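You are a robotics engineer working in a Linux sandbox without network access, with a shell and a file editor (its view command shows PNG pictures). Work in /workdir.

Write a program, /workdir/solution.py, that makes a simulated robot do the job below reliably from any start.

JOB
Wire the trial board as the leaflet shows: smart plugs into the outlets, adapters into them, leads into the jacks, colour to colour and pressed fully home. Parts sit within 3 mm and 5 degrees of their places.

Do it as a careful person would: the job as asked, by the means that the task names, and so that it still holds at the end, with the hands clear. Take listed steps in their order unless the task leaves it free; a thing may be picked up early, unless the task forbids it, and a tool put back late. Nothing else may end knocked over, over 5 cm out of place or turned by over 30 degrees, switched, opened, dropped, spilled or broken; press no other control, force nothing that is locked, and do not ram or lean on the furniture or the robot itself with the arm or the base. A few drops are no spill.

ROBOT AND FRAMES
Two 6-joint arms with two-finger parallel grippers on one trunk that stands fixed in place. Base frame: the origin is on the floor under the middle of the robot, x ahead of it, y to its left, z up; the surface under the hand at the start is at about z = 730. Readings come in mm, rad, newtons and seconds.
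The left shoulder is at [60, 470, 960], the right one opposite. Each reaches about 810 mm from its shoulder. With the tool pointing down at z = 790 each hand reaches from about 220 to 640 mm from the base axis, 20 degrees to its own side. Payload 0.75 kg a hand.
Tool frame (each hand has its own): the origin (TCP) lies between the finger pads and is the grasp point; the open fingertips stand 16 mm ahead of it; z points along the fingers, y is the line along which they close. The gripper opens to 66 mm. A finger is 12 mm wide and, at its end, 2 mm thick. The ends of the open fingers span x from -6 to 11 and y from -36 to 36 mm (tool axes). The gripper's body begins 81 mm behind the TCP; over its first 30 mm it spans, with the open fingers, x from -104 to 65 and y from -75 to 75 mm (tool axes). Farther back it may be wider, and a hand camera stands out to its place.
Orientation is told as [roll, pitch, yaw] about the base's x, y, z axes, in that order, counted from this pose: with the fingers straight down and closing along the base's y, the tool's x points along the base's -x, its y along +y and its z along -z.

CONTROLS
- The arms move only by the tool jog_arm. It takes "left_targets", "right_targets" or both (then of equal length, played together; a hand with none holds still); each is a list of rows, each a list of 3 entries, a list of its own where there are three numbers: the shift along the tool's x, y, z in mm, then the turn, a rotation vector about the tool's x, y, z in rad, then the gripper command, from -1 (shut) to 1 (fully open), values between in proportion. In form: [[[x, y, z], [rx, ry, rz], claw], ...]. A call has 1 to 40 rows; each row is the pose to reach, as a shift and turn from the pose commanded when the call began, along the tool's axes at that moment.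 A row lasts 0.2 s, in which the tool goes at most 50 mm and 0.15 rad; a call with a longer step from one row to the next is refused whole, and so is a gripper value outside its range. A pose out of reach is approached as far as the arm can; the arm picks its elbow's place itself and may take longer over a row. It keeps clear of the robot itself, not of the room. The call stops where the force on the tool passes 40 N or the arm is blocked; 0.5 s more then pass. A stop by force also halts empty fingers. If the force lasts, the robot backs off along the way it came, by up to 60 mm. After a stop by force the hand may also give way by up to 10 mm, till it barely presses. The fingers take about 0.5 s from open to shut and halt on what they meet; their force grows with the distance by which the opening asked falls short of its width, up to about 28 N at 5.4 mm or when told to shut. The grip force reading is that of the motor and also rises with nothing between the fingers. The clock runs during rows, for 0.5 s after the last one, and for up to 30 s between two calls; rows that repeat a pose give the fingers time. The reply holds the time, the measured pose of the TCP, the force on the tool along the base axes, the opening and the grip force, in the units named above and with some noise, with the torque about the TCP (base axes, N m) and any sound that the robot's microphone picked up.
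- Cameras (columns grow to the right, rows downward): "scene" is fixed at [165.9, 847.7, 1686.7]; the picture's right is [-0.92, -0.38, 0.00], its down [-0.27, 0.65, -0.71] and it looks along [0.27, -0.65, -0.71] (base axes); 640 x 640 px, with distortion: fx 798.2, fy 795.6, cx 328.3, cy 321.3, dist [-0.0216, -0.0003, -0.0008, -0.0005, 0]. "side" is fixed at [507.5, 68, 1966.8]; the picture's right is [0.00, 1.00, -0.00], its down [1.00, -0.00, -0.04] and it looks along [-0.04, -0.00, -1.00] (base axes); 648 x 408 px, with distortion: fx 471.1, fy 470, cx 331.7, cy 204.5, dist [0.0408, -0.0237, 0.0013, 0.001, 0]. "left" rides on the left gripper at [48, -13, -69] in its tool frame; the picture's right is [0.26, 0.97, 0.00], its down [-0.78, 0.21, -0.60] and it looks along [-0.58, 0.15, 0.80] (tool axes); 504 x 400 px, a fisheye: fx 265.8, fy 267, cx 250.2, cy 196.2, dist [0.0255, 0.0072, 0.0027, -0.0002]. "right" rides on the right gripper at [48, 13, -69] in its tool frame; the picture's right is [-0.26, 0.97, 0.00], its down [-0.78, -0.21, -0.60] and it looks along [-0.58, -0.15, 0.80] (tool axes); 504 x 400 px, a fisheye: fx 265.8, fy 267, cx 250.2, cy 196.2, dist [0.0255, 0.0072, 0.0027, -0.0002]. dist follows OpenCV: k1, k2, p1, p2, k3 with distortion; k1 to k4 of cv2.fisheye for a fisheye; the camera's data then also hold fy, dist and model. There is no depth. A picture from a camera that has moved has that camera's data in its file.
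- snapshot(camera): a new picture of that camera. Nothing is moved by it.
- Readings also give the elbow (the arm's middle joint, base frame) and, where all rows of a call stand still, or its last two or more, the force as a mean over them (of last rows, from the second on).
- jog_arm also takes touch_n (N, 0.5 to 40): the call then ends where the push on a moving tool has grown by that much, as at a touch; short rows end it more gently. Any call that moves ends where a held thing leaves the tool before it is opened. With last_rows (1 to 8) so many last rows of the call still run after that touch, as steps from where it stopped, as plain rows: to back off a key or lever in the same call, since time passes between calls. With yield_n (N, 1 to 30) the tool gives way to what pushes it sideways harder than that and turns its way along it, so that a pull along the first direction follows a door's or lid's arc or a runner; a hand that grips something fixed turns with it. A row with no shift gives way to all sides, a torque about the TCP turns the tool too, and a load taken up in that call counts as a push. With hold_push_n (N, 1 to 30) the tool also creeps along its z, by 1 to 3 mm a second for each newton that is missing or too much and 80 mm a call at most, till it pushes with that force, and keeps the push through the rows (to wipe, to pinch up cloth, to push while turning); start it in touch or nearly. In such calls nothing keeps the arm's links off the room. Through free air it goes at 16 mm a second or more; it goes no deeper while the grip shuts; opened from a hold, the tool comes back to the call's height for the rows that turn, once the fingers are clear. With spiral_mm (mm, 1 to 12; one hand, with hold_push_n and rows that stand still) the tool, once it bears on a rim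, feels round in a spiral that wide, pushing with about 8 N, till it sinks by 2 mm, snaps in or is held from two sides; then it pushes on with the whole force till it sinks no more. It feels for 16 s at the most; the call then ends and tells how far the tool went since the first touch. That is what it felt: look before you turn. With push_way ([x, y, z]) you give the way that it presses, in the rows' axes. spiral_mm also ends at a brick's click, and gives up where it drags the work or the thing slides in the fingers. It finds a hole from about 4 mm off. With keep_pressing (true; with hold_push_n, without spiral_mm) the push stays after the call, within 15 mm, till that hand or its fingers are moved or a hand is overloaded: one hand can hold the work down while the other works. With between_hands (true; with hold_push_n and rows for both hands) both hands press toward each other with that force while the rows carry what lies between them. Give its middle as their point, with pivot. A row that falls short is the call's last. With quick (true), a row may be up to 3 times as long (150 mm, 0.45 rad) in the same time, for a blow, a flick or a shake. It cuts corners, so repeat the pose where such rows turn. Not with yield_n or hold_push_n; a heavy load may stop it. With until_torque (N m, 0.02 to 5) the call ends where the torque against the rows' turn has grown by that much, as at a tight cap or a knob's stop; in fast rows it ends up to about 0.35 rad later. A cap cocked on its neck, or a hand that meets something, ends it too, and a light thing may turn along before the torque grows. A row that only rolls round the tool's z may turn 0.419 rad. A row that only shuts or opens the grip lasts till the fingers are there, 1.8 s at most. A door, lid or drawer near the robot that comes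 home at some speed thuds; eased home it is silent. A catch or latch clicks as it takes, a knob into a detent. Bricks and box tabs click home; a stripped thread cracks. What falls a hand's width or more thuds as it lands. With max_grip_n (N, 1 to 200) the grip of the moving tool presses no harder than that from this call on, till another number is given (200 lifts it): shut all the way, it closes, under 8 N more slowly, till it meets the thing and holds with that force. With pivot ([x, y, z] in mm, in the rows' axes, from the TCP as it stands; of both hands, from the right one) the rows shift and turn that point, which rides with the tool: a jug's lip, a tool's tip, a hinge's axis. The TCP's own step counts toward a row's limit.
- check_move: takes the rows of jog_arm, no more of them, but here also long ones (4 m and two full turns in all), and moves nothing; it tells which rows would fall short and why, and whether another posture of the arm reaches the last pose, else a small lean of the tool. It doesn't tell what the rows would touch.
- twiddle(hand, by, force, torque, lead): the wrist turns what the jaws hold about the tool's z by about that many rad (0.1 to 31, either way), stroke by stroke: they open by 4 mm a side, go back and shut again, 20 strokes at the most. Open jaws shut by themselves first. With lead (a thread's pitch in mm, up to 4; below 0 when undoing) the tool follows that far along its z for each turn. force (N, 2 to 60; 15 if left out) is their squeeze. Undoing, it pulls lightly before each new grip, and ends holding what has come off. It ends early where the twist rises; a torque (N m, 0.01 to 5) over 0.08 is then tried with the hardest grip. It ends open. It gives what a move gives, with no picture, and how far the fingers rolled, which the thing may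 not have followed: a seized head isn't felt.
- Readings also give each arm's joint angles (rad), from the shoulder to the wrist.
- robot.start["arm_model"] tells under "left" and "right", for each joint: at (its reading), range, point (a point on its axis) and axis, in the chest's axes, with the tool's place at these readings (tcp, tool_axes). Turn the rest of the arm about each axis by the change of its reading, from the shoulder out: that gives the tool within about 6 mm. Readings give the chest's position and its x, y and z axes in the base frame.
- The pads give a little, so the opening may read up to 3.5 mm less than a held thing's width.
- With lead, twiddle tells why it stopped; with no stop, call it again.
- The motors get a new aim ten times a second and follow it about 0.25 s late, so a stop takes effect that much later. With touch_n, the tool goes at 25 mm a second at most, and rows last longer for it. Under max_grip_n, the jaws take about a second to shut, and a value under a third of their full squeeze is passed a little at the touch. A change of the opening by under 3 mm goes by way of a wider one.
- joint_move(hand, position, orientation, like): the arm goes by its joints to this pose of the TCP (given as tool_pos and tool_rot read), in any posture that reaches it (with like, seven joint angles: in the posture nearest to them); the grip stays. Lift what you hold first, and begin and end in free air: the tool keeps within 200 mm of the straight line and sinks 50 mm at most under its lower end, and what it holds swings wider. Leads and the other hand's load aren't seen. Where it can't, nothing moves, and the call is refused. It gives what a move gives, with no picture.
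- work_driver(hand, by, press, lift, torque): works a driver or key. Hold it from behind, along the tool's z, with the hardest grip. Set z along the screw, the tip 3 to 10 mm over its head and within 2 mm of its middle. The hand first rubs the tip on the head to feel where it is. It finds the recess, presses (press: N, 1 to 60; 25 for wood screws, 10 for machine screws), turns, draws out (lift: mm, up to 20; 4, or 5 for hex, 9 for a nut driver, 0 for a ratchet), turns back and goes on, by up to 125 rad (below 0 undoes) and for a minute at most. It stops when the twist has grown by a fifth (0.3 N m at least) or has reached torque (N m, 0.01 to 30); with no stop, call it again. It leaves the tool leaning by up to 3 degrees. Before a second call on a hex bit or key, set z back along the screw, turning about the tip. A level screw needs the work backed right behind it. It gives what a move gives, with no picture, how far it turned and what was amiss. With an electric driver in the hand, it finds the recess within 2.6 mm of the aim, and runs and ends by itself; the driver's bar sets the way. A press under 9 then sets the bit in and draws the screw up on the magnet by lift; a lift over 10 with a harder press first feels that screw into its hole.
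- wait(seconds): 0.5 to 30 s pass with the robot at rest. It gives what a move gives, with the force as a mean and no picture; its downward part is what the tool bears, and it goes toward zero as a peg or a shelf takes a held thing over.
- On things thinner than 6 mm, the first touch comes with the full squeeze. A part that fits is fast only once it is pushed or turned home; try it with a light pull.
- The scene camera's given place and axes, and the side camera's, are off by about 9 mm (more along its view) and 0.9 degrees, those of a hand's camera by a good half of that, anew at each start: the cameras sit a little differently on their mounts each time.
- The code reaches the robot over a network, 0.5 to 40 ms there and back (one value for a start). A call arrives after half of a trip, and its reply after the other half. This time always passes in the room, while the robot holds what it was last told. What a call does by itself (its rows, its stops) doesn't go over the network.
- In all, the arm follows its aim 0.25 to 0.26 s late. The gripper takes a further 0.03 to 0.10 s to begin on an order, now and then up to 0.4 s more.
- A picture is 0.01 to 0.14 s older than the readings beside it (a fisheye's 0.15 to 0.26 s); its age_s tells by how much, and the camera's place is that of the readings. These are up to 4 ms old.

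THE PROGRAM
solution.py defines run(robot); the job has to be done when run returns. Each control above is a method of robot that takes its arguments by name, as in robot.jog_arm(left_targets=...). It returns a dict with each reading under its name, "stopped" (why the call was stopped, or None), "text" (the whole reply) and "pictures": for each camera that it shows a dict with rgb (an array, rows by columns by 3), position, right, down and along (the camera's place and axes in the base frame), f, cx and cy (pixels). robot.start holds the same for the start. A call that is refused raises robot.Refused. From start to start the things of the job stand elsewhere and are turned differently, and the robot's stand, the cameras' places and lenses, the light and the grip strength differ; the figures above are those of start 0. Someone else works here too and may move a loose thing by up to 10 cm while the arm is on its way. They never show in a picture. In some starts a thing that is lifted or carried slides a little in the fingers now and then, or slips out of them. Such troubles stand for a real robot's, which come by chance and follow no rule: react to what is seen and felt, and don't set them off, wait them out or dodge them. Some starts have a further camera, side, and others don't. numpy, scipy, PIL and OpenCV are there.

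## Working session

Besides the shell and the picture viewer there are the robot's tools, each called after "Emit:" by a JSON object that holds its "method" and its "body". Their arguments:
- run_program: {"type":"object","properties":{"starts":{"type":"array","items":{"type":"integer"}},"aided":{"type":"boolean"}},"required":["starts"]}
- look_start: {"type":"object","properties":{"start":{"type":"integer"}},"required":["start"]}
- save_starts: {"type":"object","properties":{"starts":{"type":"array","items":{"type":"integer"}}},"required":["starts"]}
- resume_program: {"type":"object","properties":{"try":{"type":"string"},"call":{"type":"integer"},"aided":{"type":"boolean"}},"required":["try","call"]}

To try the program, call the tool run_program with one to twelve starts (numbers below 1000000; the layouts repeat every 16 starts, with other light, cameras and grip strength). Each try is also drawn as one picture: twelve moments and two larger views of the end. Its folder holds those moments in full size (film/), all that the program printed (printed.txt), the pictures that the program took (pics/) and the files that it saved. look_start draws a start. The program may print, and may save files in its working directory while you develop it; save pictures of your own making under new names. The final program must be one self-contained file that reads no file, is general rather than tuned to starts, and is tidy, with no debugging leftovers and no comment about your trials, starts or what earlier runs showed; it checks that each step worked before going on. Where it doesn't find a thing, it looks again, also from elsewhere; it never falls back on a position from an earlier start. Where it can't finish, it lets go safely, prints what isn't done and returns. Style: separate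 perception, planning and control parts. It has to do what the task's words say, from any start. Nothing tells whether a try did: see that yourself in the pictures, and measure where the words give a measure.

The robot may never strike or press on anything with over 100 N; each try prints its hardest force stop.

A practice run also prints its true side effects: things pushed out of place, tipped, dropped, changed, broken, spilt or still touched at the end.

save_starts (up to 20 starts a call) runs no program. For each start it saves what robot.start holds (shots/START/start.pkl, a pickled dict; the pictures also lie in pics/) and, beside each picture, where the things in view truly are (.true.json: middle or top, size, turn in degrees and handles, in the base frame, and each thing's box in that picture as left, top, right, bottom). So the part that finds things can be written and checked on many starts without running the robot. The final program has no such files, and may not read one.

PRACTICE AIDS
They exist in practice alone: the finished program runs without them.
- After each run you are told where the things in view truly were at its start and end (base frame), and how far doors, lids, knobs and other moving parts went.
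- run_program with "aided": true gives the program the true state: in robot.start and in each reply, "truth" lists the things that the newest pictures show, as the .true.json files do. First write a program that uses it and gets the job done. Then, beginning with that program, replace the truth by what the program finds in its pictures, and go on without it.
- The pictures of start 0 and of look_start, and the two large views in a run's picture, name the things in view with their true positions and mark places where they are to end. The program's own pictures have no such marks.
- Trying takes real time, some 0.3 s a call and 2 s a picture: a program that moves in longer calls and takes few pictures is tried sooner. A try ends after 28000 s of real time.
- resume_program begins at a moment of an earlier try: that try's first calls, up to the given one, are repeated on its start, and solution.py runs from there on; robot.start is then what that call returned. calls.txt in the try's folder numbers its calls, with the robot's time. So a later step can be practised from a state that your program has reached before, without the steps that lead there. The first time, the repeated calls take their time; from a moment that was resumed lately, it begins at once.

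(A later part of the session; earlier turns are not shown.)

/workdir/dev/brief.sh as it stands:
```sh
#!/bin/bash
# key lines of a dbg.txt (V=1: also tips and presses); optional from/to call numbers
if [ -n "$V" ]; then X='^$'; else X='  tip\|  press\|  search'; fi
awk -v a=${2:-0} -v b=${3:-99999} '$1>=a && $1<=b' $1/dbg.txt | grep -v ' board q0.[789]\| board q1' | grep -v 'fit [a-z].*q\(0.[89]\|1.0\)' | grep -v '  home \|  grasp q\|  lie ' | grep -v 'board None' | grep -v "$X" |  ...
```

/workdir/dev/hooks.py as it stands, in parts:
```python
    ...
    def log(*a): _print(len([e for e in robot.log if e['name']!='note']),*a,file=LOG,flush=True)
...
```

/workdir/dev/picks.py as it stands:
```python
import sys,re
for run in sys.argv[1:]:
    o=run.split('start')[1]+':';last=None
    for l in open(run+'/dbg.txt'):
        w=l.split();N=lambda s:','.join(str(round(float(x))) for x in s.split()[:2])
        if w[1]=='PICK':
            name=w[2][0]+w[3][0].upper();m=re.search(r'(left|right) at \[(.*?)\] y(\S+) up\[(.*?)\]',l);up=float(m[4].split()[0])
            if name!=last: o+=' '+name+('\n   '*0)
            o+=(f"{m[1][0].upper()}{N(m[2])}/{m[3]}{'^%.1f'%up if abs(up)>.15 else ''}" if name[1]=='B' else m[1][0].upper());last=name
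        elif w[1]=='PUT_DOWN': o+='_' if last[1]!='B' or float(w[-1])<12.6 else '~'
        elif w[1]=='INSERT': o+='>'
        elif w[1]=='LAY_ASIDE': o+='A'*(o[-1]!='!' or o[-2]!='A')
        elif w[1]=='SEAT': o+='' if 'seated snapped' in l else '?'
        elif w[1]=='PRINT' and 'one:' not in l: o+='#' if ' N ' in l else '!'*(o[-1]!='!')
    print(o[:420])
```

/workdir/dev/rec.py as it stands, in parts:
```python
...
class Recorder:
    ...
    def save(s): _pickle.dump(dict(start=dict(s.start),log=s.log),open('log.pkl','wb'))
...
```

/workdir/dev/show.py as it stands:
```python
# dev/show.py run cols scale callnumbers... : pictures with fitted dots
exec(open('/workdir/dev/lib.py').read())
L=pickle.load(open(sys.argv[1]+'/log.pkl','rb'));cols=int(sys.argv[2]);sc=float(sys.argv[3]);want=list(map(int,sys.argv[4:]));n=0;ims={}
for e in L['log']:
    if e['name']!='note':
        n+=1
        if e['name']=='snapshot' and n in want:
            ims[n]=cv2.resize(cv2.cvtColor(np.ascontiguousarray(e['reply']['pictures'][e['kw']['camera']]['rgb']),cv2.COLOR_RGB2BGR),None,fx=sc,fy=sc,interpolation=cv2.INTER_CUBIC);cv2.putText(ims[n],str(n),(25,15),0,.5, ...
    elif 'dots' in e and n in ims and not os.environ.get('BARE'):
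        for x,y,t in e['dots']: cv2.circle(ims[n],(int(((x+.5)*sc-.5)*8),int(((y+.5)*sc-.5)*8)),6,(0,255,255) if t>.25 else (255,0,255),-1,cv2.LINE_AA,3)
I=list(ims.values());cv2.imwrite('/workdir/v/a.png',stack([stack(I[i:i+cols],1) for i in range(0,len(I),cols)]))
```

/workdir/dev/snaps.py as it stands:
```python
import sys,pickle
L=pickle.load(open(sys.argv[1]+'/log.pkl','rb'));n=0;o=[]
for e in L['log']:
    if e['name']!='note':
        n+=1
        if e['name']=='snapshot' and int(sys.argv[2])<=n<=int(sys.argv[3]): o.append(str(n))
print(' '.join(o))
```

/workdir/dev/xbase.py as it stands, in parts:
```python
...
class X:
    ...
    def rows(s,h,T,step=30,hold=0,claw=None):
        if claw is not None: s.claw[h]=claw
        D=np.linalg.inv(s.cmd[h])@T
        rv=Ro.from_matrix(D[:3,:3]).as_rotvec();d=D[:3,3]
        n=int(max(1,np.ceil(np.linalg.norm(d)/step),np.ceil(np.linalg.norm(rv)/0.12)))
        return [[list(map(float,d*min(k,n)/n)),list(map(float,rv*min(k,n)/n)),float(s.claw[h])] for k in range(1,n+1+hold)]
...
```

Emit:
{"method": "run_program", "body": {"starts": [17,18,19,20,21,23,25,26,27,28,30,31]}}

```text
start 17: the program ran to its end; ended at 764 s after 401 calls; force stops 0; side effects: none; picture: runs/017_start17/film.png
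truly, at the start (base frame, mm): green smart plug middle [597.0, -281.0, 762.0], turned -59.0 degrees; red smart plug middle [634.0, -341.0, 762.0], turned -59.0 degrees; blue smart plug middle [561.0, -222.0, 762.0], turned -59.0 degrees; green adapter middle [661.0, 411.0, 760.0], turned -90.0 degrees; red adapter middle [660.0, 326.0, 760.0], turned -90.0 degrees; blue adapter middle [660.0, 241.0, 760.0], turned -90.0 degrees; green barrel plug middle [377.0, 412.0, 736.0], turned -90.0 degrees; red barrel plug middle [377.0, 327.0, 736.0], turned -90.0 degrees; blue barrel plug middle [377.0, 242.0, 736.0], turned -90.0 degrees; smart plug holder middle [601.0, -279.0, 740.0], turned -59.0 degrees
truly, at the end (base frame, mm): green smart plug middle [500.0, 195.0, 781.0], turned -90.0 degrees; red smart plug middle [500.0, 130.0, 781.0], turned -90.0 degrees; blue smart plug middle [500.0, 65.0, 781.0], turned -90.0 degrees; green adapter middle [492.0, 195.0, 816.0], turned -90.0 degrees; red adapter middle [492.0, 130.0, 816.0], turned -90.0 degrees; blue adapter middle [492.0, 65.0, 816.0], turned -90.0 degrees; green barrel plug middle [333.0, 82.0, 742.0], turned -154.0 degrees; red barrel plug middle [419.0, 11.0, 736.0], turned -131.0 degrees; blue barrel plug middle [476.0, 1.0, 752.0], turned -9.0 degrees; green adapter lead middle [402.0, 116.0, 765.0]; smart plug holder middle [600.0, -279.0, 740.0], turned -58.0 degrees; red adapter lead middle [393.0, 83.0, 756.0]; blue adapter lead middle [411.0, 74.0, 755.0]; adapter holder middle [673.0, 326.0, 740.0], turned -90.0 degrees
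Not done: blue barrel plug, red barrel plug, green barrel plug

start 18: the program ran to its end; ended at 801 s after 446 calls; force stops 0; side effects: none; picture: runs/017_start18/film.png
truly, at the start (base frame, mm): green smart plug middle [565.0, -417.0, 762.0], turned -83.0 degrees; red smart plug middle [573.0, -486.0, 762.0], turned -83.0 degrees; blue smart plug middle [557.0, -347.0, 762.0], turned -83.0 degrees; green adapter middle [669.0, 281.0, 760.0], turned -92.0 degrees; red adapter middle [665.0, 196.0, 760.0], turned -92.0 degrees; blue adapter middle [662.0, 111.0, 760.0], turned -92.0 degrees; green barrel plug middle [386.0, 293.0, 736.0], turned -92.0 degrees; red barrel plug middle [382.0, 208.0, 736.0], turned -92.0 degrees; blue barrel plug middle [379.0, 123.0, 736.0], turned -92.0 degrees
truly, at the end (base frame, mm): green smart plug middle [500.0, 95.0, 781.0], turned -90.0 degrees; red smart plug middle [500.0, 30.0, 781.0], turned -90.0 degrees; blue smart plug middle [500.0, -35.0, 781.0], turned -90.0 degrees; green adapter middle [492.0, 95.0, 816.0], turned -90.0 degrees; red adapter middle [493.0, 30.0, 816.0], turned -90.0 degrees; blue adapter middle [491.0, -35.0, 816.0], turned -90.0 degrees; green barrel plug middle [486.0, -144.0, 772.0], turned 90.0 degrees; red barrel plug middle [486.0, -194.0, 772.0], turned 90.0 degrees; blue barrel plug middle [486.0, -94.0, 772.0], turned 90.0 degrees; smart plug holder middle [570.0, -416.0, 740.0], turned -83.0 degrees; red adapter lead middle [448.0, -137.0, 785.0]; blue adapter lead middle [417.0, -67.0, 757.0]
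Done: all nine plugs are seated.

start 19: the program ran to its end; ended at 889 s after 479 calls; force stops 0; side effects: none; picture: runs/017_start19/film.png
truly, at the start (base frame, mm): green smart plug middle [532.0, -394.0, 762.0], turned -87.0 degrees; red smart plug middle [536.0, -463.0, 762.0], turned -87.0 degrees; blue smart plug middle [528.0, -324.0, 762.0], turned -87.0 degrees; green adapter middle [703.0, 450.0, 760.0], turned -70.0 degrees; red adapter middle [731.0, 370.0, 760.0], turned -70.0 degrees; blue adapter middle [760.0, 290.0, 760.0], turned -70.0 degrees; green barrel plug middle [436.0, 355.0, 736.0], turned -70.0 degrees; red barrel plug middle [464.0, 275.0, 736.0], turned -70.0 degrees; blue barrel plug middle [493.0, 195.0, 736.0], turned -70.0 degrees; blue adapter lead middle [620.0, 240.0, 735.0]; red adapter lead middle [591.0, 320.0, 735.0]; green adapter lead middle [563.0, 400.0, 735.0]
truly, at the end (base frame, mm): green smart plug middle [500.0, 95.0, 781.0], turned -90.0 degrees; red smart plug middle [500.0, 30.0, 781.0], turned -90.0 degrees; blue smart plug middle [500.0, -35.0, 781.0], turned -90.0 degrees; green adapter middle [492.0, 95.0, 816.0], turned -90.0 degrees; red adapter middle [492.0, 30.0, 816.0], turned -90.0 degrees; blue adapter middle [492.0, -35.0, 816.0], turned -90.0 degrees; green barrel plug middle [486.0, -144.0, 772.0], turned 90.0 degrees; red barrel plug middle [486.0, -194.0, 772.0], turned -64.0 degrees; blue barrel plug middle [485.0, -95.0, 772.0], turned -88.0 degrees; smart plug holder middle [537.0, -393.0, 740.0], turned -87.0 degrees; blue adapter lead middle [456.0, -125.0, 777.0]; red adapter lead middle [450.0, -115.0, 780.0]; green adapter lead middle [429.0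, -45.0, 771.0]
Done: all nine plugs are seated.

start 20: the program ran to its end; ended at 792 s after 443 calls; force stops 0; side effects: none; picture: runs/017_start20/film.png
truly, at the start (base frame, mm): green smart plug middle [611.0, -352.0, 762.0], turned -60.0 degrees; red smart plug middle [647.0, -412.0, 762.0], turned -60.0 degrees; blue smart plug middle [576.0, -292.0, 762.0], turned -60.0 degrees; green adapter middle [626.0, 337.0, 760.0], turned -97.0 degrees; red adapter middle [616.0, 252.0, 760.0], turned -97.0 degrees; blue adapter middle [605.0, 168.0, 760.0], turned -97.0 degrees; green barrel plug middle [345.0, 372.0, 736.0], turned -97.0 degrees; red barrel plug middle [335.0, 287.0, 736.0], turned -97.0 degrees; blue barrel plug middle [324.0, 203.0, 736.0], turned -97.0 degrees; smart plug holder middle [615.0, -349.0, 740.0], turned -60.0 degrees; blue adapter lead middle [458.0, 186.0, 735.0]
truly, at the end (base frame, mm): green smart plug middle [500.0, 95.0, 781.0], turned -90.0 degrees; red smart plug middle [500.0, 30.0, 781.0], turned -90.0 degrees; blue smart plug middle [500.0, -35.0, 781.0], turned -90.0 degrees; green adapter middle [492.0, 95.0, 816.0], turned -90.0 degrees; red adapter middle [492.0, 30.0, 816.0], turned -90.0 degrees; blue adapter middle [492.0, -34.0, 816.0], turned -91.0 degrees; green barrel plug middle [486.0, -144.0, 772.0], turned 90.0 degrees; red barrel plug middle [486.0, -194.0, 772.0], turned 89.0 degrees; blue barrel plug middle [486.0, -94.0, 772.0], turned -91.0 degrees; smart plug holder middle [615.0, -350.0, 740.0], turned -60.0 degrees; adapter holder middle [628.0, 251.0, 740.0], turned -97.0 degrees; red adapter lead middle [423.0, -88.0, 764.0]; blue adapter lead middle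 [431.0, -62.0, 764.0]
Done: all nine plugs are seated.

start 21: the program ran to its end; ended at 809 s after 454 calls; force stops 1, the hardest at 40 N; side effects: none; picture: runs/017_start21/film.png
truly, at the start (base frame, mm): green smart plug middle [406.0, -350.0, 762.0], turned -82.0 degrees; red smart plug middle [416.0, -420.0, 762.0], turned -82.0 degrees; blue smart plug middle [397.0, -281.0, 762.0], turned -82.0 degrees; green adapter middle [662.0, 344.0, 760.0], turned -94.0 degrees; red adapter middle [656.0, 259.0, 760.0], turned -94.0 degrees; blue adapter middle [650.0, 174.0, 760.0], turned -94.0 degrees; green barrel plug middle [379.0, 363.0, 736.0], turned -94.0 degrees; red barrel plug middle [373.0, 278.0, 736.0], turned -94.0 degrees; blue barrel plug middle [368.0, 193.0, 736.0], turned -94.0 degrees; smart plug holder middle [411.0, -350.0, 740.0], turned -82.0 degrees
truly, at the end (base frame, mm): green smart plug middle [500.0, 94.0, 781.0], turned -86.0 degrees; red smart plug middle [500.0, 30.0, 781.0], turned -90.0 degrees; blue smart plug middle [500.0, -35.0, 781.0], turned -90.0 degrees; green adapter middle [493.0, 92.0, 816.0], turned -82.0 degrees; red adapter middle [492.0, 30.0, 816.0], turned -90.0 degrees; blue adapter middle [492.0, -35.0, 816.0], turned -90.0 degrees; green barrel plug middle [488.0, -166.0, 749.0], turned 102.0 degrees; red barrel plug middle [486.0, -194.0, 772.0], turned 90.0 degrees; blue barrel plug middle [486.0, -94.0, 772.0], turned 90.0 degrees; smart plug holder middle [411.0, -350.0, 740.0], turned -82.0 degrees; green adapter lead middle [461.0, -93.0, 802.0]; red adapter lead middle [426.0, -94.0, 771.0]; blue adapter lead middle [429.0, -79.0, 758.0]; adapter holder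 middle [669.0, 258.0, 740.0], turned -94.0 degrees
Not done: green barrel plug

start 23: the program ran to its end; ended at 763 s after 419 calls; force stops 0; side effects: none; picture: runs/017_start23/film.png
truly, at the start (base frame, mm): green smart plug middle [372.0, -369.0, 762.0], turned -104.0 degrees; red smart plug middle [355.0, -437.0, 762.0], turned -104.0 degrees; blue smart plug middle [388.0, -301.0, 762.0], turned -104.0 degrees; green adapter middle [670.0, 450.0, 760.0], turned -68.0 degrees; red adapter middle [703.0, 371.0, 760.0], turned -68.0 degrees; blue adapter middle [735.0, 293.0, 760.0], turned -68.0 degrees; green barrel plug middle [408.0, 342.0, 736.0], turned -68.0 degrees; red barrel plug middle [441.0, 263.0, 736.0], turned -68.0 degrees; blue barrel plug middle [473.0, 184.0, 736.0], turned -68.0 degrees; blue adapter lead middle [598.0, 235.0, 735.0]; red adapter lead middle [565.0, 314.0, 735.0]; green adapter lead middle [533.0, 392.0, 735.0]
truly, at the end (base frame, mm): green smart plug middle [500.0, 95.0, 781.0], turned -90.0 degrees; red smart plug middle [500.0, 30.0, 781.0], turned -90.0 degrees; blue smart plug middle [500.0, -35.0, 781.0], turned -90.0 degrees; green adapter middle [492.0, 95.0, 816.0], turned -90.0 degrees; red adapter middle [491.0, 30.0, 816.0], turned -90.0 degrees; blue adapter middle [492.0, -35.0, 816.0], turned -90.0 degrees; green barrel plug middle [486.0, -144.0, 772.0], turned 90.0 degrees; red barrel plug middle [486.0, -194.0, 772.0], turned -90.0 degrees; blue barrel plug middle [486.0, -94.0, 772.0], turned -90.0 degrees; smart plug holder middle [377.0, -369.0, 740.0], turned -104.0 degrees; red adapter lead middle [420.0, -69.0, 768.0]; blue adapter lead middle [428.0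, -57.0, 770.0]; green adapter lead middle [423.0, -37.0, 777.0]
Done: all nine plugs are seated.

start 25: the program ran to its end; ended at 774 s after 440 calls; force stops 2, the hardest at 40 N; side effects: none; picture: runs/017_start25/film.png
truly, at the start (base frame, mm): green smart plug middle [446.0, -362.0, 762.0], turned -59.0 degrees; red smart plug middle [482.0, -422.0, 762.0], turned -59.0 degrees; blue smart plug middle [411.0, -302.0, 762.0], turned -59.0 degrees; green adapter middle [647.0, 260.0, 760.0], turned -94.0 degrees; red adapter middle [641.0, 175.0, 760.0], turned -94.0 degrees; blue adapter middle [635.0, 90.0, 760.0], turned -94.0 degrees; green barrel plug middle [364.0, 278.0, 736.0], turned -94.0 degrees; red barrel plug middle [358.0, 193.0, 736.0], turned -94.0 degrees; blue barrel plug middle [353.0, 109.0, 736.0], turned -94.0 degrees; smart plug holder middle [450.0, -359.0, 740.0], turned -59.0 degrees; leaflet middle [739.0, -187.0, 863.0], turned -85.0 degrees; red adapter lead middle [493.0, 184.0, 735.0]; blue adapter lead middle [512.0, 149.0, 737.0]
truly, at the end (base frame, mm): green smart plug middle [500.0, 95.0, 781.0], turned -90.0 degrees; red smart plug middle [500.0, 30.0, 781.0], turned -90.0 degrees; blue smart plug middle [500.0, -35.0, 781.0], turned -90.0 degrees; green adapter middle [492.0, 95.0, 816.0], turned -90.0 degrees; red adapter middle [492.0, 30.0, 816.0], turned -90.0 degrees; blue adapter middle [492.0, -35.0, 816.0], turned -90.0 degrees; green barrel plug middle [486.0, -144.0, 772.0], turned 90.0 degrees; red barrel plug middle [486.0, -194.0, 772.0], turned 34.0 degrees; blue barrel plug middle [486.0, -94.0, 772.0], turned 90.0 degrees; smart plug holder middle [450.0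, -359.0, 740.0], turned -59.0 degrees; red adapter lead middle [438.0, -92.0, 772.0]
Done: all nine plugs are seated.

start 26: the program ran to its end; ended at 779 s after 433 calls; force stops 0; side effects: none; picture: runs/017_start26/film.png
truly, at the start (base frame, mm): green smart plug middle [549.0, -341.0, 762.0], turned -127.0 degrees; red smart plug middle [507.0, -397.0, 762.0], turned -127.0 degrees; blue smart plug middle [592.0, -286.0, 762.0], turned -127.0 degrees; green adapter middle [596.0, 350.0, 760.0], turned -72.0 degrees; red adapter middle [622.0, 269.0, 760.0], turned -72.0 degrees; blue adapter middle [648.0, 188.0, 760.0], turned -72.0 degrees; green barrel plug middle [326.0, 263.0, 736.0], turned -72.0 degrees; red barrel plug middle [352.0, 182.0, 736.0], turned -72.0 degrees; blue barrel plug middle [378.0, 102.0, 736.0], turned -72.0 degrees; red adapter lead middle [480.0, 223.0, 735.0]; blue adapter lead middle [503.0, 166.0, 735.0]; green adapter lead middle [454.0, 304.0, 735.0]; smart plug holder middle [553.0, -344.0, 740.0], turned -127.0 degrees; adapter holder middle [634.0, 273.0, 740.0], turned -72.0 degrees
truly, at the end (base frame, mm): green smart plug middle [500.0, 95.0, 781.0], turned -90.0 degrees; red smart plug middle [500.0, 30.0, 781.0], turned -90.0 degrees; blue smart plug middle [500.0, -35.0, 781.0], turned -90.0 degrees; green adapter middle [492.0, 95.0, 816.0], turned -90.0 degrees; red adapter middle [492.0, 30.0, 816.0], turned -90.0 degrees; blue adapter middle [492.0, -35.0, 816.0], turned -90.0 degrees; green barrel plug middle [486.0, -144.0, 772.0], turned 90.0 degrees; red barrel plug middle [486.0, -194.0, 772.0], turned -32.0 degrees; blue barrel plug middle [486.0, -94.0,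 772.0], turned 90.0 degrees; smart plug holder middle [554.0, -344.0, 740.0], turned -127.0 degrees; red adapter lead middle [436.0, -95.0, 774.0]; blue adapter lead middle [423.0, -97.0, 757.0]; adapter holder middle [634.0, 273.0, 740.0], turned -72.0 degrees; green adapter lead middle [439.0, -47.0, 781.0]
Done: all nine plugs are seated.

start 27: the program ran to its end; ended at 841 s after 461 calls; force stops 0; side effects: none; picture: runs/017_start27/film.png
truly, at the start (base frame, mm): green smart plug middle [640.0, -360.0, 762.0], turned -73.0 degrees; red smart plug middle [660.0, -427.0, 762.0], turned -73.0 degrees; blue smart plug middle [620.0, -293.0, 762.0], turned -73.0 degrees; green adapter middle [614.0, 403.0, 760.0], turned -75.0 degrees; red adapter middle [636.0, 321.0, 760.0], turned -75.0 degrees; blue adapter middle [659.0, 239.0, 760.0], turned -75.0 degrees; green barrel plug middle [341.0, 328.0, 736.0], turned -75.0 degrees; red barrel plug middle [363.0, 246.0, 736.0], turned -75.0 degrees; blue barrel plug middle [386.0, 164.0, 736.0], turned -75.0 degrees; red adapter lead middle [493.0, 281.0, 735.0]; blue adapter lead middle [515.0, 199.0, 735.0]; green adapter lead middle [470.0, 363.0, 735.0]; adapter holder middle [648.0, 324.0, 740.0], turned -75.0 degrees
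truly, at the end (base frame, mm): green smart plug middle [500.0, 95.0, 781.0], turned -90.0 degrees; red smart plug middle [500.0, 30.0, 781.0], turned -90.0 degrees; blue smart plug middle [500.0, -35.0, 781.0], turned -90.0 degrees; green adapter middle [492.0, 95.0, 816.0], turned -90.0 degrees; red adapter middle [492.0, 30.0, 816.0], turned -90.0 degrees; blue adapter middle [492.0, -35.0, 816.0], turned -90.0 degrees; green barrel plug middle [484.0, -144.0, 773.0], turned -91.0 degrees; red barrel plug middle [485.0, -194.0, 771.0], turned -8.0 degrees; blue barrel plug middle [486.0, -94.0, 772.0], turned -90.0 degrees; red adapter lead middle [460.0, -117.0, 789.0]; smart plug holder middle [643.0, -359.0, 740.0], turned -73.0 degrees; adapter holder middle [649.0, 324.0, 740.0], turned -75.0 degrees; blue adapter lead middle [423.0, -64.0, 770.0]
Done: all nine plugs are seated.

start 28: the program ran to its end; ended at 713 s after 401 calls; force stops 1, the hardest at 40 N; side effects: none; picture: runs/017_start28/film.png
truly, at the start (base frame, mm): green smart plug middle [386.0, -303.0, 762.0], turned -54.0 degrees; red smart plug middle [427.0, -359.0, 762.0], turned -54.0 degrees; blue smart plug middle [344.0, -247.0, 762.0], turned -54.0 degrees; green adapter middle [587.0, 359.0, 760.0], turned -84.0 degrees; red adapter middle [595.0, 274.0, 760.0], turned -84.0 degrees; blue adapter middle [603.0, 190.0, 760.0], turned -84.0 degrees; green barrel plug middle [305.0, 331.0, 736.0], turned -84.0 degrees; red barrel plug middle [313.0, 247.0, 736.0], turned -84.0 degrees; blue barrel plug middle [322.0, 162.0, 736.0], turned -84.0 degrees; smart plug holder middle [390.0, -300.0, 740.0], turned -54.0 degrees; blue adapter lead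 middle [455.0, 175.0, 735.0]
truly, at the end (base frame, mm): green smart plug middle [500.0, 95.0, 781.0], turned -90.0 degrees; red smart plug middle [500.0, 30.0, 781.0], turned -90.0 degrees; blue smart plug middle [500.0, -35.0, 781.0], turned -90.0 degrees; green adapter middle [492.0, 95.0, 816.0], turned -90.0 degrees; red adapter middle [492.0, 30.0, 816.0], turned -90.0 degrees; blue adapter middle [492.0, -35.0, 816.0], turned -90.0 degrees; green barrel plug middle [486.0, -144.0, 772.0], turned 90.0 degrees; red barrel plug middle [486.0, -194.0, 772.0], turned -163.0 degrees; blue barrel plug middle [486.0, -94.0, 772.0], turned 90.0 degrees; smart plug holder middle [390.0, -300.0, 740.0], turned -54.0 degrees; red adapter lead middle [435.0, -101.0, 779.0]; adapter holder middle [608.0, 276.0, 740.0], turned -85.0 degrees; blue adapter lead middle [422.0, -56.0, 756.0]
Done: all nine plugs are seated.

start 30: the program ran to its end; ended at 777 s after 416 calls; force stops 0; side effects: none; picture: runs/017_start30/film.png
truly, at the start (base frame, mm): green smart plug middle [559.0, -352.0, 762.0], turned -123.0 degrees; red smart plug middle [521.0, -411.0, 762.0], turned -123.0 degrees; blue smart plug middle [597.0, -294.0, 762.0], turned -123.0 degrees; green adapter middle [644.0, 384.0, 760.0], turned -95.0 degrees; red adapter middle [638.0, 299.0, 760.0], turned -95.0 degrees; blue adapter middle [631.0, 215.0, 760.0], turned -95.0 degrees; green barrel plug middle [362.0, 406.0, 736.0], turned -95.0 degrees; red barrel plug middle [355.0, 322.0, 736.0], turned -95.0 degrees; blue barrel plug middle [348.0, 237.0, 736.0], turned -95.0 degrees; blue adapter lead middle [482.0, 226.0, 735.0]; red adapter lead middle [489.0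, 311.0, 735.0]; green adapter lead middle [496.0, 395.0, 735.0]
truly, at the end (base frame, mm): green smart plug middle [500.0, 95.0, 781.0], turned -90.0 degrees; red smart plug middle [500.0, 30.0, 781.0], turned -90.0 degrees; blue smart plug middle [500.0, -35.0, 781.0], turned -90.0 degrees; green adapter middle [492.0, 95.0, 816.0], turned -90.0 degrees; red adapter middle [492.0, 30.0, 816.0], turned -90.0 degrees; blue adapter middle [492.0, -35.0, 816.0], turned -90.0 degrees; green barrel plug middle [453.0, -120.0, 773.0], turned -127.0 degrees; red barrel plug middle [486.0, -194.0, 773.0], turned 90.0 degrees; blue barrel plug middle [486.0, -94.0, 772.0], turned 90.0 degrees; smart plug holder middle [563.0, -355.0, 740.0], turned -123.0 degrees; red adapter lead middle [440.0, -105.0, 774.0]; adapter holder middle [651.0, 298.0, 740.0], turned -94.0 degrees; green adapter lead middle [466.0, -64.0, 800.0]; blue adapter lead middle [426.0, -70.0, 755.0]
Not done: green barrel plug

start 31: the program ran to its end; ended at 858 s after 486 calls; force stops 1, the hardest at 40 N; side effects: none; picture: runs/017_start31/film.png
truly, at the start (base frame, mm): green smart plug middle [393.0, -275.0, 762.0], turned -65.0 degrees; red smart plug middle [423.0, -338.0, 762.0], turned -65.0 degrees; blue smart plug middle [363.0, -212.0, 762.0], turned -65.0 degrees; green adapter middle [705.0, 368.0, 760.0], turned -94.0 degrees; red adapter middle [699.0, 284.0, 760.0], turned -94.0 degrees; blue adapter middle [693.0, 199.0, 760.0], turned -94.0 degrees; green barrel plug middle [422.0, 388.0, 736.0], turned -94.0 degrees; red barrel plug middle [416.0, 303.0, 736.0], turned -94.0 degrees; blue barrel plug middle [410.0, 219.0, 736.0],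 turned -94.0 degrees; blue adapter lead middle [545.0, 209.0, 735.0]; smart plug holder middle [397.0, -273.0, 740.0], turned -65.0 degrees; red adapter lead middle [550.0, 294.0, 735.0]; green adapter lead middle [556.0, 378.0, 735.0]; adapter holder middle [711.0, 283.0, 740.0], turned -94.0 degrees
truly, at the end (base frame, mm): green smart plug middle [500.0, 95.0, 781.0], turned -90.0 degrees; red smart plug middle [500.0, 30.0, 781.0], turned -90.0 degrees; blue smart plug middle [500.0, -35.0, 781.0], turned -90.0 degrees; green adapter middle [492.0, 95.0, 816.0], turned -90.0 degrees; red adapter middle [492.0, 30.0, 816.0], turned -90.0 degrees; blue adapter middle [492.0, -35.0, 816.0], turned -90.0 degrees; green barrel plug middle [486.0, -144.0, 772.0], turned 89.0 degrees; red barrel plug middle [486.0, -194.0, 772.0], turned 90.0 degrees; blue barrel plug middle [486.0, -94.0, 772.0], turned 90.0 degrees; smart plug holder middle [397.0, -273.0, 740.0], turned -64.0 degrees; red adapter lead middle [428.0, -85.0, 760.0]; blue adapter lead middle [423.0, -74.0, 756.0]
Done: all nine plugs are seated.
```

```bash
cd /workdir && python3 dev/picks.py runs/017_start*; dev/brief.sh runs/017_start17 230 | head -90
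```

```text
17: bSR_L> rSR_L> gSR_L> bAL>?L> bBL351,252/157_ rAL> rBL370,258/54_ gAL> gBL354,394/93_ bBL318,-54/-62>!
18: bSR> rSR_L> gSR_L> bAL_R> bBL386,116/38_ rAL> rBL362,207/93_ gAL> gBL367,316/99_ bBR328,-111/-100!R329,-108/-91^-0.3> rBR353,9/5> gBR324,138/80> rAL>
19: bSR> rSR_L> gSR_R_L!L_L> bAL_R> bBL427,134/69_ rAL> rBL411,220/62_ gAL> gBL392,305/67_ bBR309,-85/-20> rBR310,7/12!R388,-83/134> gBR321,131/72>
20: bSR> rSR_L> gSR_L!A!L_L> bAL_R> bBL346,126/102_ rAL> rBL318,257/114_ gAL> gBL324,326/110_ bBR341,-79/-21> rBR335,60/57> gBR283,142/95>
21: bSR> rSR_L> gSR_L> bAL> bBL342,167/97_ rAL> rBL346,241/108_ gAL> gBL348,310/107_ bBR342,-95/-55> rBR341,34/47>#!
23: bSR> rSR_L> gSR_L> bAL_R> bBL413,152/68_ rAL> rBL416,225/63_ gAL> gBL391,303/77_ bBR339,-87/-74> rBR422,-115/27> gBR280,98/105>
25: bSR> rSR_L> gSR_L> bAL_R> bBL326,112/-164_ rAL> rBL319,145/103_ gAL> gBL352,283/97_ bBR338,-92/-8> rBR304,11/15!R348,-37/109!R348,-40/93^-0.4>#?R493,-194/-0>#? gBR284,90/105>
26: bSR> rSR_L> gSR_L> bAL>?R> bBR390,84/32_ rAL> rBL403,202/83_ gAL> gBL310,284/98~ bBR336,-53/46> rBR294,18/50> gBL315,62/-114!L317,68/-114^-0.3!L318,68/-113^-0.6_L308,76/-126_R339,84/16>
27: bSR> rSR_L> gSR_L!AL_L> bAL> bBL384,142/73_ rAL> rBL394,223/74_ gAL> gBL334,297/113_ bBR346,-86/-62> rBR317,0/-13> gBR327,92/63>
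28: bSR># rSR_L> gSR_L> bAL_R> bBL313,161/121_ rAL> rBL309,222/115_ gAL> gBL307,298/117_ bBR327,-95/-82> rBR350,16/14> gBR313,60/102>
30: bSR> rSR_L> gSR_L> bAL_R> bBL355,200/109_ rAL> rBL332,242/112_ gAL> gBL328,297/115_ bBR362,-101/-51> rBR308,16/63> gBR334,109/66!
31: bSR>!?R> rSR_L> gSR_L> bAL>!?R> bBL358,172/99_ rAL> rBL361,252/104_ gAL> gBL347,308/96_ bBR340,-87/-30>#?R496,-90/-1> rBR354,-12/-26> gBR313,113/101>
234 PUT_DOWN [335.2 -48.6 736.3] y-40 gap 12.2
240 PICK redA left at [668.3 331.9 751.1] y1 pitch 15
251 INSERT redA left gap 30.0 grasp [0 -15.4 -0.]
271 SEAT redA [0.2 -0.2 0.7] [0 -0.4 -0.] seated snapped
271 LOCATE redB
273 PICK redB left at [369.8 257.6 738.3] y54 up[0 0.5 0.9] pitch 15*
282 PUT_DOWN [408.4 0 737.7] y0 gap 11.9
288 PICK greenA left at [669.2 417.2 750.] y1 pitch 15
299 INSERT greenA left gap 30.2 grasp [0.2 -15.2 -0.1]
323 SEAT greenA [0.2 -0.2 0.5] [-0.3 -0.3 -0.2] seated snapped
323 LOCATE greenB
325 PICK greenB left at [354.5 393.9 740.5] y93 pitch 8*
334 PUT_DOWN [331.7 91.6 736.3] y60 gap 12.1
340 LOCATE blueB
343 PICK blueB left at [318.1 -53.6 740.4] y-62 up[0 -0.5 0.9] pitch 23
352 INSERT blueB left gap 12.0 grasp [1.1 -22.2 -3.1]
359 PRINT stopped in row 6 (left hand): the held thing left the tool
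362 LOCATE blueB
366 fit FAILED blueB q0.58 n92 sup0.53 x12 d [-5.9 -8.8 -11.6] [8.3 0.9 -0.5] z760 roll8
371 fit FAILED blueB q0.64 n96 sup0.59 x12 d [-11.4 -7. -4.9] [5.3 -5.5 -7.] z766 roll6
373 SNATCH 
373 PRINT there is no way to grasp the blueB
373 LOCATE blueB
396 SNATCH 
396 PRINT there is no way to grasp the blueB
396 LOCATE blueB
398 SNATCH 
398 PRINT there is no way to grasp the blueB
398 LOCATE blueB
400 SNATCH 
400 PRINT there is no way to grasp the blueB
400 PRINT the blueB could not be plugged in
401 PRINT Not done: blueB, red barrel plug, green barrel plug
```

```bash
cd /workdir && V=1 dev/brief.sh runs/017_start17 343 372; python3 dev/snaps.py runs/017_start17 343 401; grep -n "^3[45][0-9]" runs/017_start17/calls.txt | cut -c1-220 | sed -n 12,22p
```

```text
343 search blue ba q0.97 m43=43 red bar q0.99 m38=38 green b q0.97 m24=24 3s
343 PICK blueB left at [318.1 -53.6 740.4] y-62 up[0 -0.5 0.9] pitch 23
352 INSERT blueB left gap 12.0 grasp [1.1 -22.2 -3.1]
354 tip [3.3 -0.4] d 19.5 rot [-1.5 0.3 0.1] F [-0.2 -0.9 3.9] snaps 6
358 tip [-1.5 -0.8] d 4.3 rot [-1.8 -0.5 0.1] F [-13.1 18. 2.] snaps 6
359 PRINT stopped in row 6 (left hand): the held thing left the tool
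362 LOCATE blueB
366 fit FAILED blueB q0.58 n92 sup0.53 x12 d [-5.9 -8.8 -11.6] [8.3 0.9 -0.5] z760 roll8
366 search red bar q0.88 m31=31 green b q0.75 m14=14 3s
369 search blue ba q0.83 m6=6 red bar q0.91 m24=31 green b q0.99 m6=14 2s
371 fit FAILED blueB q0.64 n96 sup0.59 x12 d [-11.4 -7. -4.9] [5.3 -5.5 -7.] z766 roll6
371 search blue ba q0.88 m4=6 red bar q0.97 m24=31 green b q0.85 m6=14 2s
343 346 348 352 354 358 366 369 371 373 375 377 379 381 383 385 387 389 391 394 396 398 400
351:351 642.3 s jog_arm
352:352 642.3 s snapshot
353:353 646.2 s jog_arm
354:354 646.3 s snapshot
355:355 648.7 s jog_arm
356:356 650.2 s jog_arm
357:357 651.8 s jog_arm
358:358 651.8 s snapshot
359:359 654.5 s jog_arm
```

```bash
cd /workdir && timeout 100 python3 dev/show.py runs/017_start17 3 1 343 352 354 358 366 371 2>&1 | tail -3
```

```text
(no output)
```

View /workdir/v/a.png

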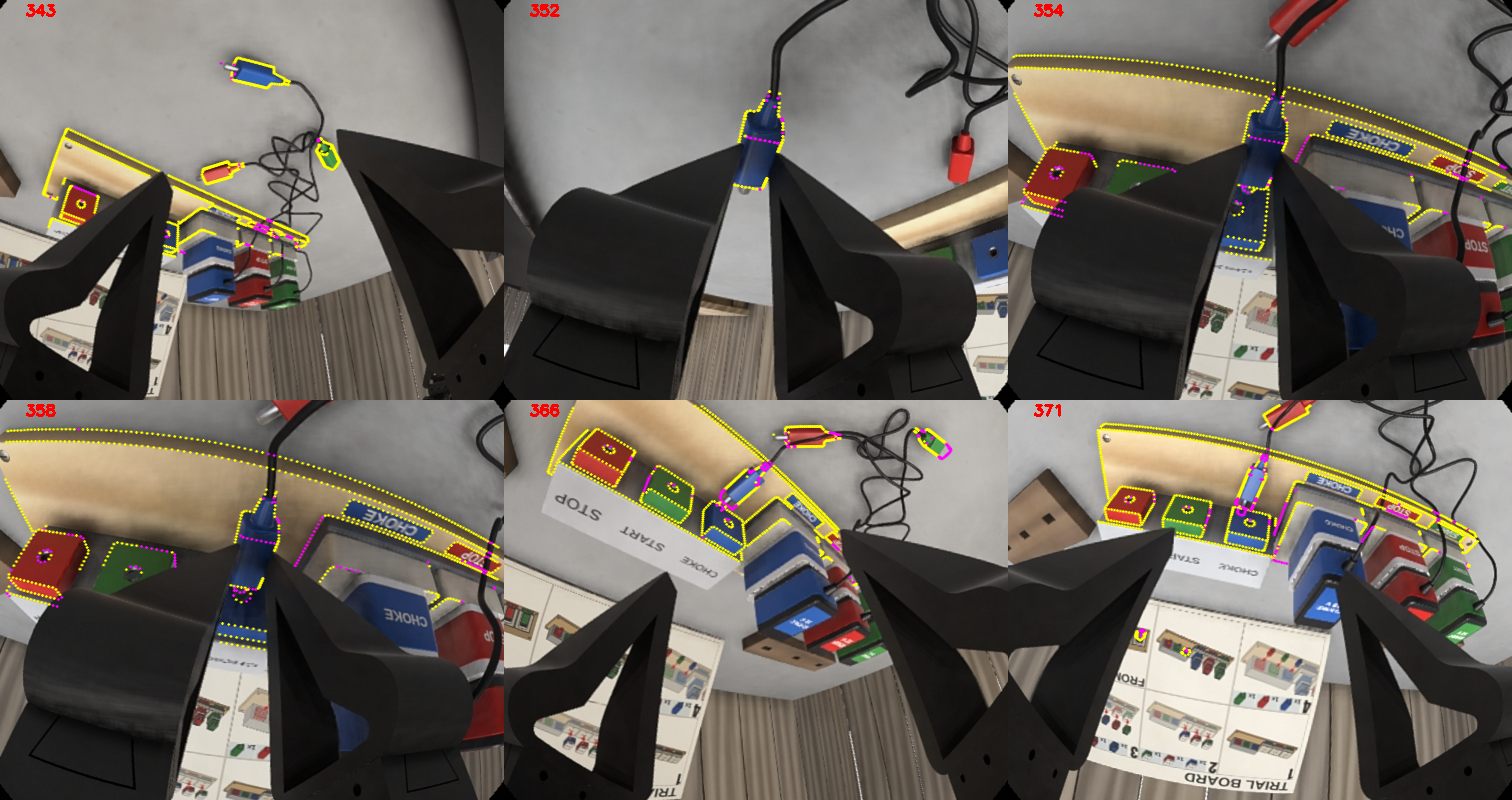

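```bash
cd /workdir && cat > dev/rd.py <<'EOF'
import sys,pickle,numpy as np
np.set_printoptions(precision=2,suppress=True,linewidth=170)
L=pickle.load(open(sys.argv[1]+'/log.pkl','rb'));a,b=map(int,sys.argv[2:4]);n=0
for e in L['log']:
    if e['name']=='note': continue
    n+=1
    if a<=n<=b and e['name']!='snapshot':
        h='left' if 'left_targets' in e['kw'] or e['kw'].get('hand')=='left' else 'right';r=e['reply'];rows=e['kw'].get(h+'_targets',[[[0]*3,[0]*3,0]])
        print(n,h[0],len(rows),np.round(rows[-1][0],1),np.array(r[h+'_tool_pos']),np.round(np.degrees(r[h+'_tool_rot']),1),'F',np.array(r[h+'_force']),'M',np.array(r[h+'_moment']),'gap',r[h+'_finger_gap'],*([np.array(r[h+'_joint angles'])] if len(sys.argv)>4 else []),(r['stopped'] or '')[:60],[l[:70] for l in r['text'].splitlines() if 'heard' in l] or '')
EOF
python3 dev/rd.py runs/017_start17 350 362 j; ls runs/017_start17/film
```

```text
350 l 3 [0. 0. 0.] [307.5 -42.8 762. ] [  0.3 -25.4 -70.2] F [-5.2  8.2  5.6] M [-0.09 -0.11  0.  ] gap 12.0 [ 1.1   0.77  0.    1.49  0.11  0.44 -0.2 ]  
351 l 7 [-19.1   0.8 -40.6] [306.9 -37.8 784.7] [  0.5 -24.6 -69.8] F [ 2.5 -5.7 -7.3] M [-0.31 -0.09  0.01] gap 12.0 [ 1.1   0.72  0.    1.5   0.08  0.5  -0.17]  
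353 l 14 [  6.5 157.8  22.4] [456.5   7.9 787.1] [  0.  -22.   -2.9] F [-0.2 -0.9  3.9] M [0.24 0.17 0.13] gap 12.0 [ 0.96  0.96  0.    0.98 -0.36  0.98  1.08]  
355 l 5 [-14.4  -2.5   1.7] [468.2   3.9 787. ] [ -0.4 -22.3  -2.7] F [-14.1  17.4   2.3] M [-0.24 -0.21 -0.15] gap 12.0 [ 0.95  1.    0.    0.9  -0.35  1.01  1.05]  
356 l 5 [-2.4  1.2  0.4] [471.7   6.  786.3] [ -0.2 -22.   -3.1] F [-15.2  18.    2.1] M [-0.23 -0.22 -0.11] gap 12.0 [ 0.94  1.01  0.    0.89 -0.34  1.02  1.03]  
357 l 5 [ 0.5 -1.2 -1.6] [471.5   3.3 788. ] [ -0.4 -22.7  -2.7] F [-13.1  18.    2. ] M [-0.27 -0.27 -0.13] gap 12.0 [ 0.94  1.01  0.    0.88 -0.36  1.01  1.05]  
359 l 6 [-1.4  1.5 -0.6] [473.4   6.2 791. ] [  0.2 -22.1  -3. ] F [-10.3  14.3   0.1] M [-0.25 -0.21 -0.13] gap 0.1 [ 0.94  1.01  0.    0.87 -0.35  1.03  1.03] stopped in row 6 (left hand): the held thing left the tool;  
360 l 3 [0. 0. 0.] [473.5   6.1 791.2] [  0.1 -22.1  -3. ] F [-9.  12.9 -0.7] M [-0.23 -0.22 -0.08] gap 0.1 [ 0.94  1.01  0.    0.87 -0.35  1.04  1.03]  
361 l 3 [0. 0. 0.] [473.6   6.3 791.9] [  0.2 -22.1  -3. ] F [-10.5  12.6  -0.8] M [-0.27 -0.21 -0.11] gap 30.8 [ 0.94  1.01  0.    0.87 -0.35  1.04  1.03]  
362 l 7 [-13.2  -4.2 -72.8] [458.7   5.2 846.4] [ -1.2 -23.   -2.4] F [ 11.3 -13.7  -4.9] M [-0.27 -0.23 -0.14] gap 30.8 [ 0.96  0.88  0.    0.95 -0.35  1.07  1.04]  
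00_0s.png
01_30s.png
02_74s.png
03_100s.png
04_131s.png
05_171s.png
06_244s.png
07_308s.png
08_382s.png
09_482s.png
10_668s.png
11_764s.png
```

```bash
cd /workdir && V=1 dev/brief.sh runs/017_start21 395 | head -60; echo; V=1 dev/brief.sh runs/017_start30 385 | head -50
```

```text
396 tip [1.6 0.2] d 6.7 rot [0.7 -0.3 -0.1] F [-11.2 -1.6 4.5] snaps 2
400 tip [-0.9 0.1] d 4.7 rot [0.6 0 0.1] F [-11.7 -2.5 3.3] snaps 2
404 tip [-0.2 0.2] d 4.0 rot [0.5 -0.1 0.2] F [-11.6 -2.6 4.4] snaps 2
406 fit redB q0.79 n47 sup0.68 x2 d [0.9 -0.4 -0.3] [-0.2 -2.2 -0.] z772 roll0
406 tip [0.3 0.5] d -3.3 rot [0.5 0 -0.4] F [-19.1 -5.7 7.9] snaps 2
406 press 4
408 tip [0.4 0.6] d -7.7 rot [0.5 -0.3 -0.4] F [-15.1 -1.2 12.9] snaps 3
408 press 8
410 tip [0.5 0.4] d -7.7 rot [0.4 -0.3 -0.2] F [-33.3 -13.2 12.] snaps 3
410 press 12
411 PRINT stopped in row 3 (right hand): 40 N 
414 SEAT redB [-1.2 -0.2 0.] [0 -0.5 -0.7] seated snapped
414 LOCATE greenB
417 search 0s
420 search 0s
422 search 0s
424 search 0s
426 search 0s
428 search 0s
430 search 0s
432 search 0s
434 search 0s
436 search 0s
438 search 0s
440 search 0s
443 search green b q0.84 m5=5 3s
445 search green b q0.82 m12=12 6s
445 SNATCH 
445 PRINT there is no way to grasp the greenB
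445 LOCATE greenB
447 search green b q0.66 m14=6 5s
449 search green b q0.91 m20=20 2s
449 SNATCH 
449 PRINT there is no way to grasp the greenB
449 LOCATE greenB
451 search green b q0.91 m27=27 1s
451 SNATCH 
451 PRINT there is no way to grasp the greenB
451 LOCATE greenB
453 search green b q0.86 m24=24 1s
453 SNATCH 
453 PRINT there is no way to grasp the greenB
453 PRINT the greenB could not be plugged in
454 PRINT Not done: greenB

386 search 0s
388 search 0s
390 search 1s
392 search 0s
394 search 0s
396 search 0s
398 search 0s
400 search 0s
402 search 0s
404 search 0s
406 search 0s
409 search green b q0.86 m5=5 1s
409 SNATCH 
409 PRINT there is no way to grasp the greenB
409 LOCATE greenB
411 search green b q0.82 m5=5 1s
411 SNATCH 
411 PRINT there is no way to grasp the greenB
411 LOCATE greenB
413 search green b q0.82 m4=4 1s
413 SNATCH 
413 PRINT there is no way to grasp the greenB
413 LOCATE greenB
415 search green b q0.78 m4=4 1s
415 SNATCH 
415 PRINT there is no way to grasp the greenB
415 PRINT the greenB could not be plugged in
416 PRINT Not done: greenB
```

```bash
cd /workdir && BARE=1 timeout 100 python3 dev/show.py runs/017_start21 3 1 390 394 414 443 449 451 2>&1 | tail -3; cp v/a.png v/b.png; V=1 dev/brief.sh runs/017_start30 350 386 | head -50;  python3 dev/snaps.py runs/017_start21 370 454
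```

```text
350 SEAT blueB [-1. -0.6 0.6] [-7.7 -1. -1.6] seated snapped
350 LOCATE redB
353 search red bar q0.94 m39=39 green b q1.00 m52=52 1s
353 PICK redB right at [307.7 16. 737.] y63 pitch 15
362 INSERT redB right gap 11.9 grasp [-0.2 -13.4 -0.6]
364 tip [0.5 -0.5] d 17.0 rot [0 0.1 -0.2] F [1.8 1.9 5.1] snaps 3
367 tip [-0.1 -0.4] d 6.4 rot [0.2 -0.1 0.2] F [-10.4 -7.3 2.5] snaps 3
371 tip [-0.3 -0.2] d 4.0 rot [0.5 -0.2 0.1] F [-10.6 -8. 2.2] snaps 3
373 tip [0 -0.3] d -4.4 rot [-0.2 0.4 -0.2] F [-18.2 -9.7 6.1] snaps 3
373 press 4
375 tip [-0.1 -0.2] d -8.8 rot [0.4 0.1 0.1] F [-16.9 -8.6 6.3] snaps 4
375 press 0
379 SEAT redB [-0.7 -0.7 0.1] [-8.9 -0.6 -1.5] seated snapped
379 PICK greenB right at [334.2 109.2 738.9] y66 up[0 0.5 0.9] pitch 23
381 fit FAILED greenB q0.00 n76 sup-0.81 x14 d [0 -0.3 0.2] [0 0 -0.] z738 roll28
381 PRINT the greenB is not where it was
381 LOCATE greenB
383 search 0s
386 search 0s
371 373 377 380 383 386 390 392 396 400 404 406 408 410 414 417 420 422 424 426 428 430 432 434 436 438 440 443 445 447 449 451 453
```

View /workdir/v/b.png

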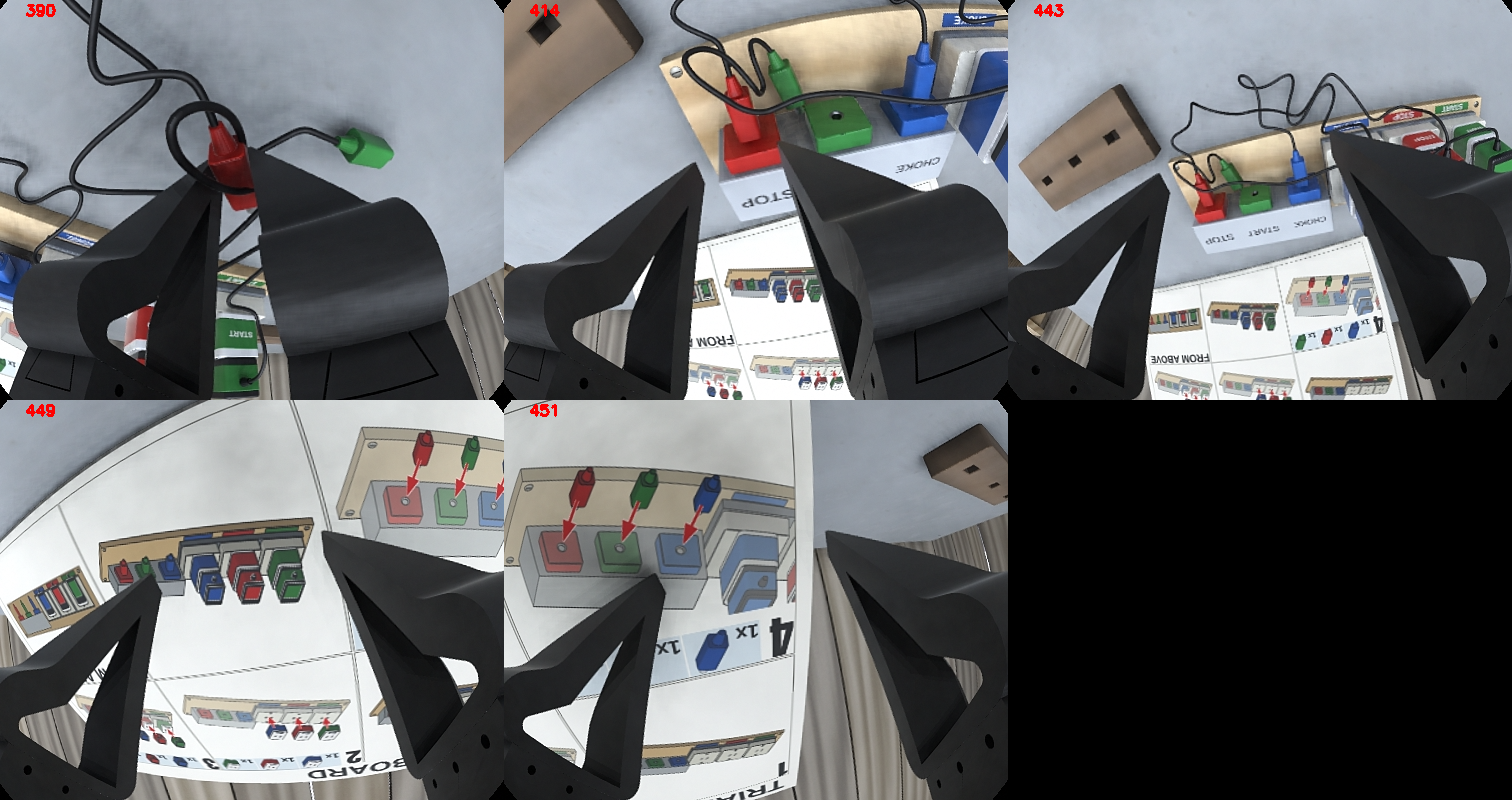

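```bash
cd /workdir && python3 - <<'EOF'
import json,glob
for n in range(16):
    for f in glob.glob(f'shots/{n}/pics/*.true.json'):
        T=[t for t in json.load(open(f))['things'] if t['name'] in('leaflet',) or 'stand' in t['name']]
        if T: print(n,[(t['name'],t.get('centre'),t.get('size'),t.get('yaw')) for t in T]);break
print(sorted({t['name'] for f in glob.glob('shots/*/pics/*.true.json') for t in json.load(open(f))['things']}))
EOF
ls runs/017_start30/film runs/017_start23/film; python3 -c "
from PIL import Image
print(Image.open('runs/017_start30/film/00_0s.png').size)"
```

```text
7 [('leaflet', [730.0, -191.0, 863.0], [420.0, 193.0, 265.0], -105.0)]
8 [('leaflet', [808.0, -163.0, 863.0], [420.0, 193.0, 265.0], -102.0)]
['adapter holder', 'blue adapter', 'blue adapter lead', 'blue barrel plug', 'blue smart plug', 'green adapter', 'green adapter lead', 'green barrel plug', 'green smart plug', 'leaflet', 'red adapter', 'red adapter lead', 'red barrel plug', 'red smart plug', 'smart plug holder']
runs/017_start23/film:
00_0s.png
01_26s.png
02_64s.png
03_98s.png
04_130s.png
05_163s.png
06_239s.png
07_297s.png
08_370s.png
09_469s.png
10_655s.png
11_763s.png

runs/017_start30/film:
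00_0s.png
01_27s.png
02_65s.png
03_99s.png
04_127s.png
05_180s.png
06_231s.png
07_323s.png
08_410s.png
09_517s.png
10_711s.png
11_777s.png
(640, 400)
```

```bash
cd /workdir && python3 - <<'EOF'
from PIL import Image
import glob
fs=[]
for s in (30,23,21):
    F=sorted(glob.glob(f'runs/017_start{s}/film/*.png'));fs+= [F[0],F[9],F[10]]
im=Image.new('RGB',(640*3,400*3))
for i,f in enumerate(fs): im.paste(Image.open(f),((i%3)*640,(i//3)*400))
im.save('v/a.png')
EOF
```

```text
(no output)
```

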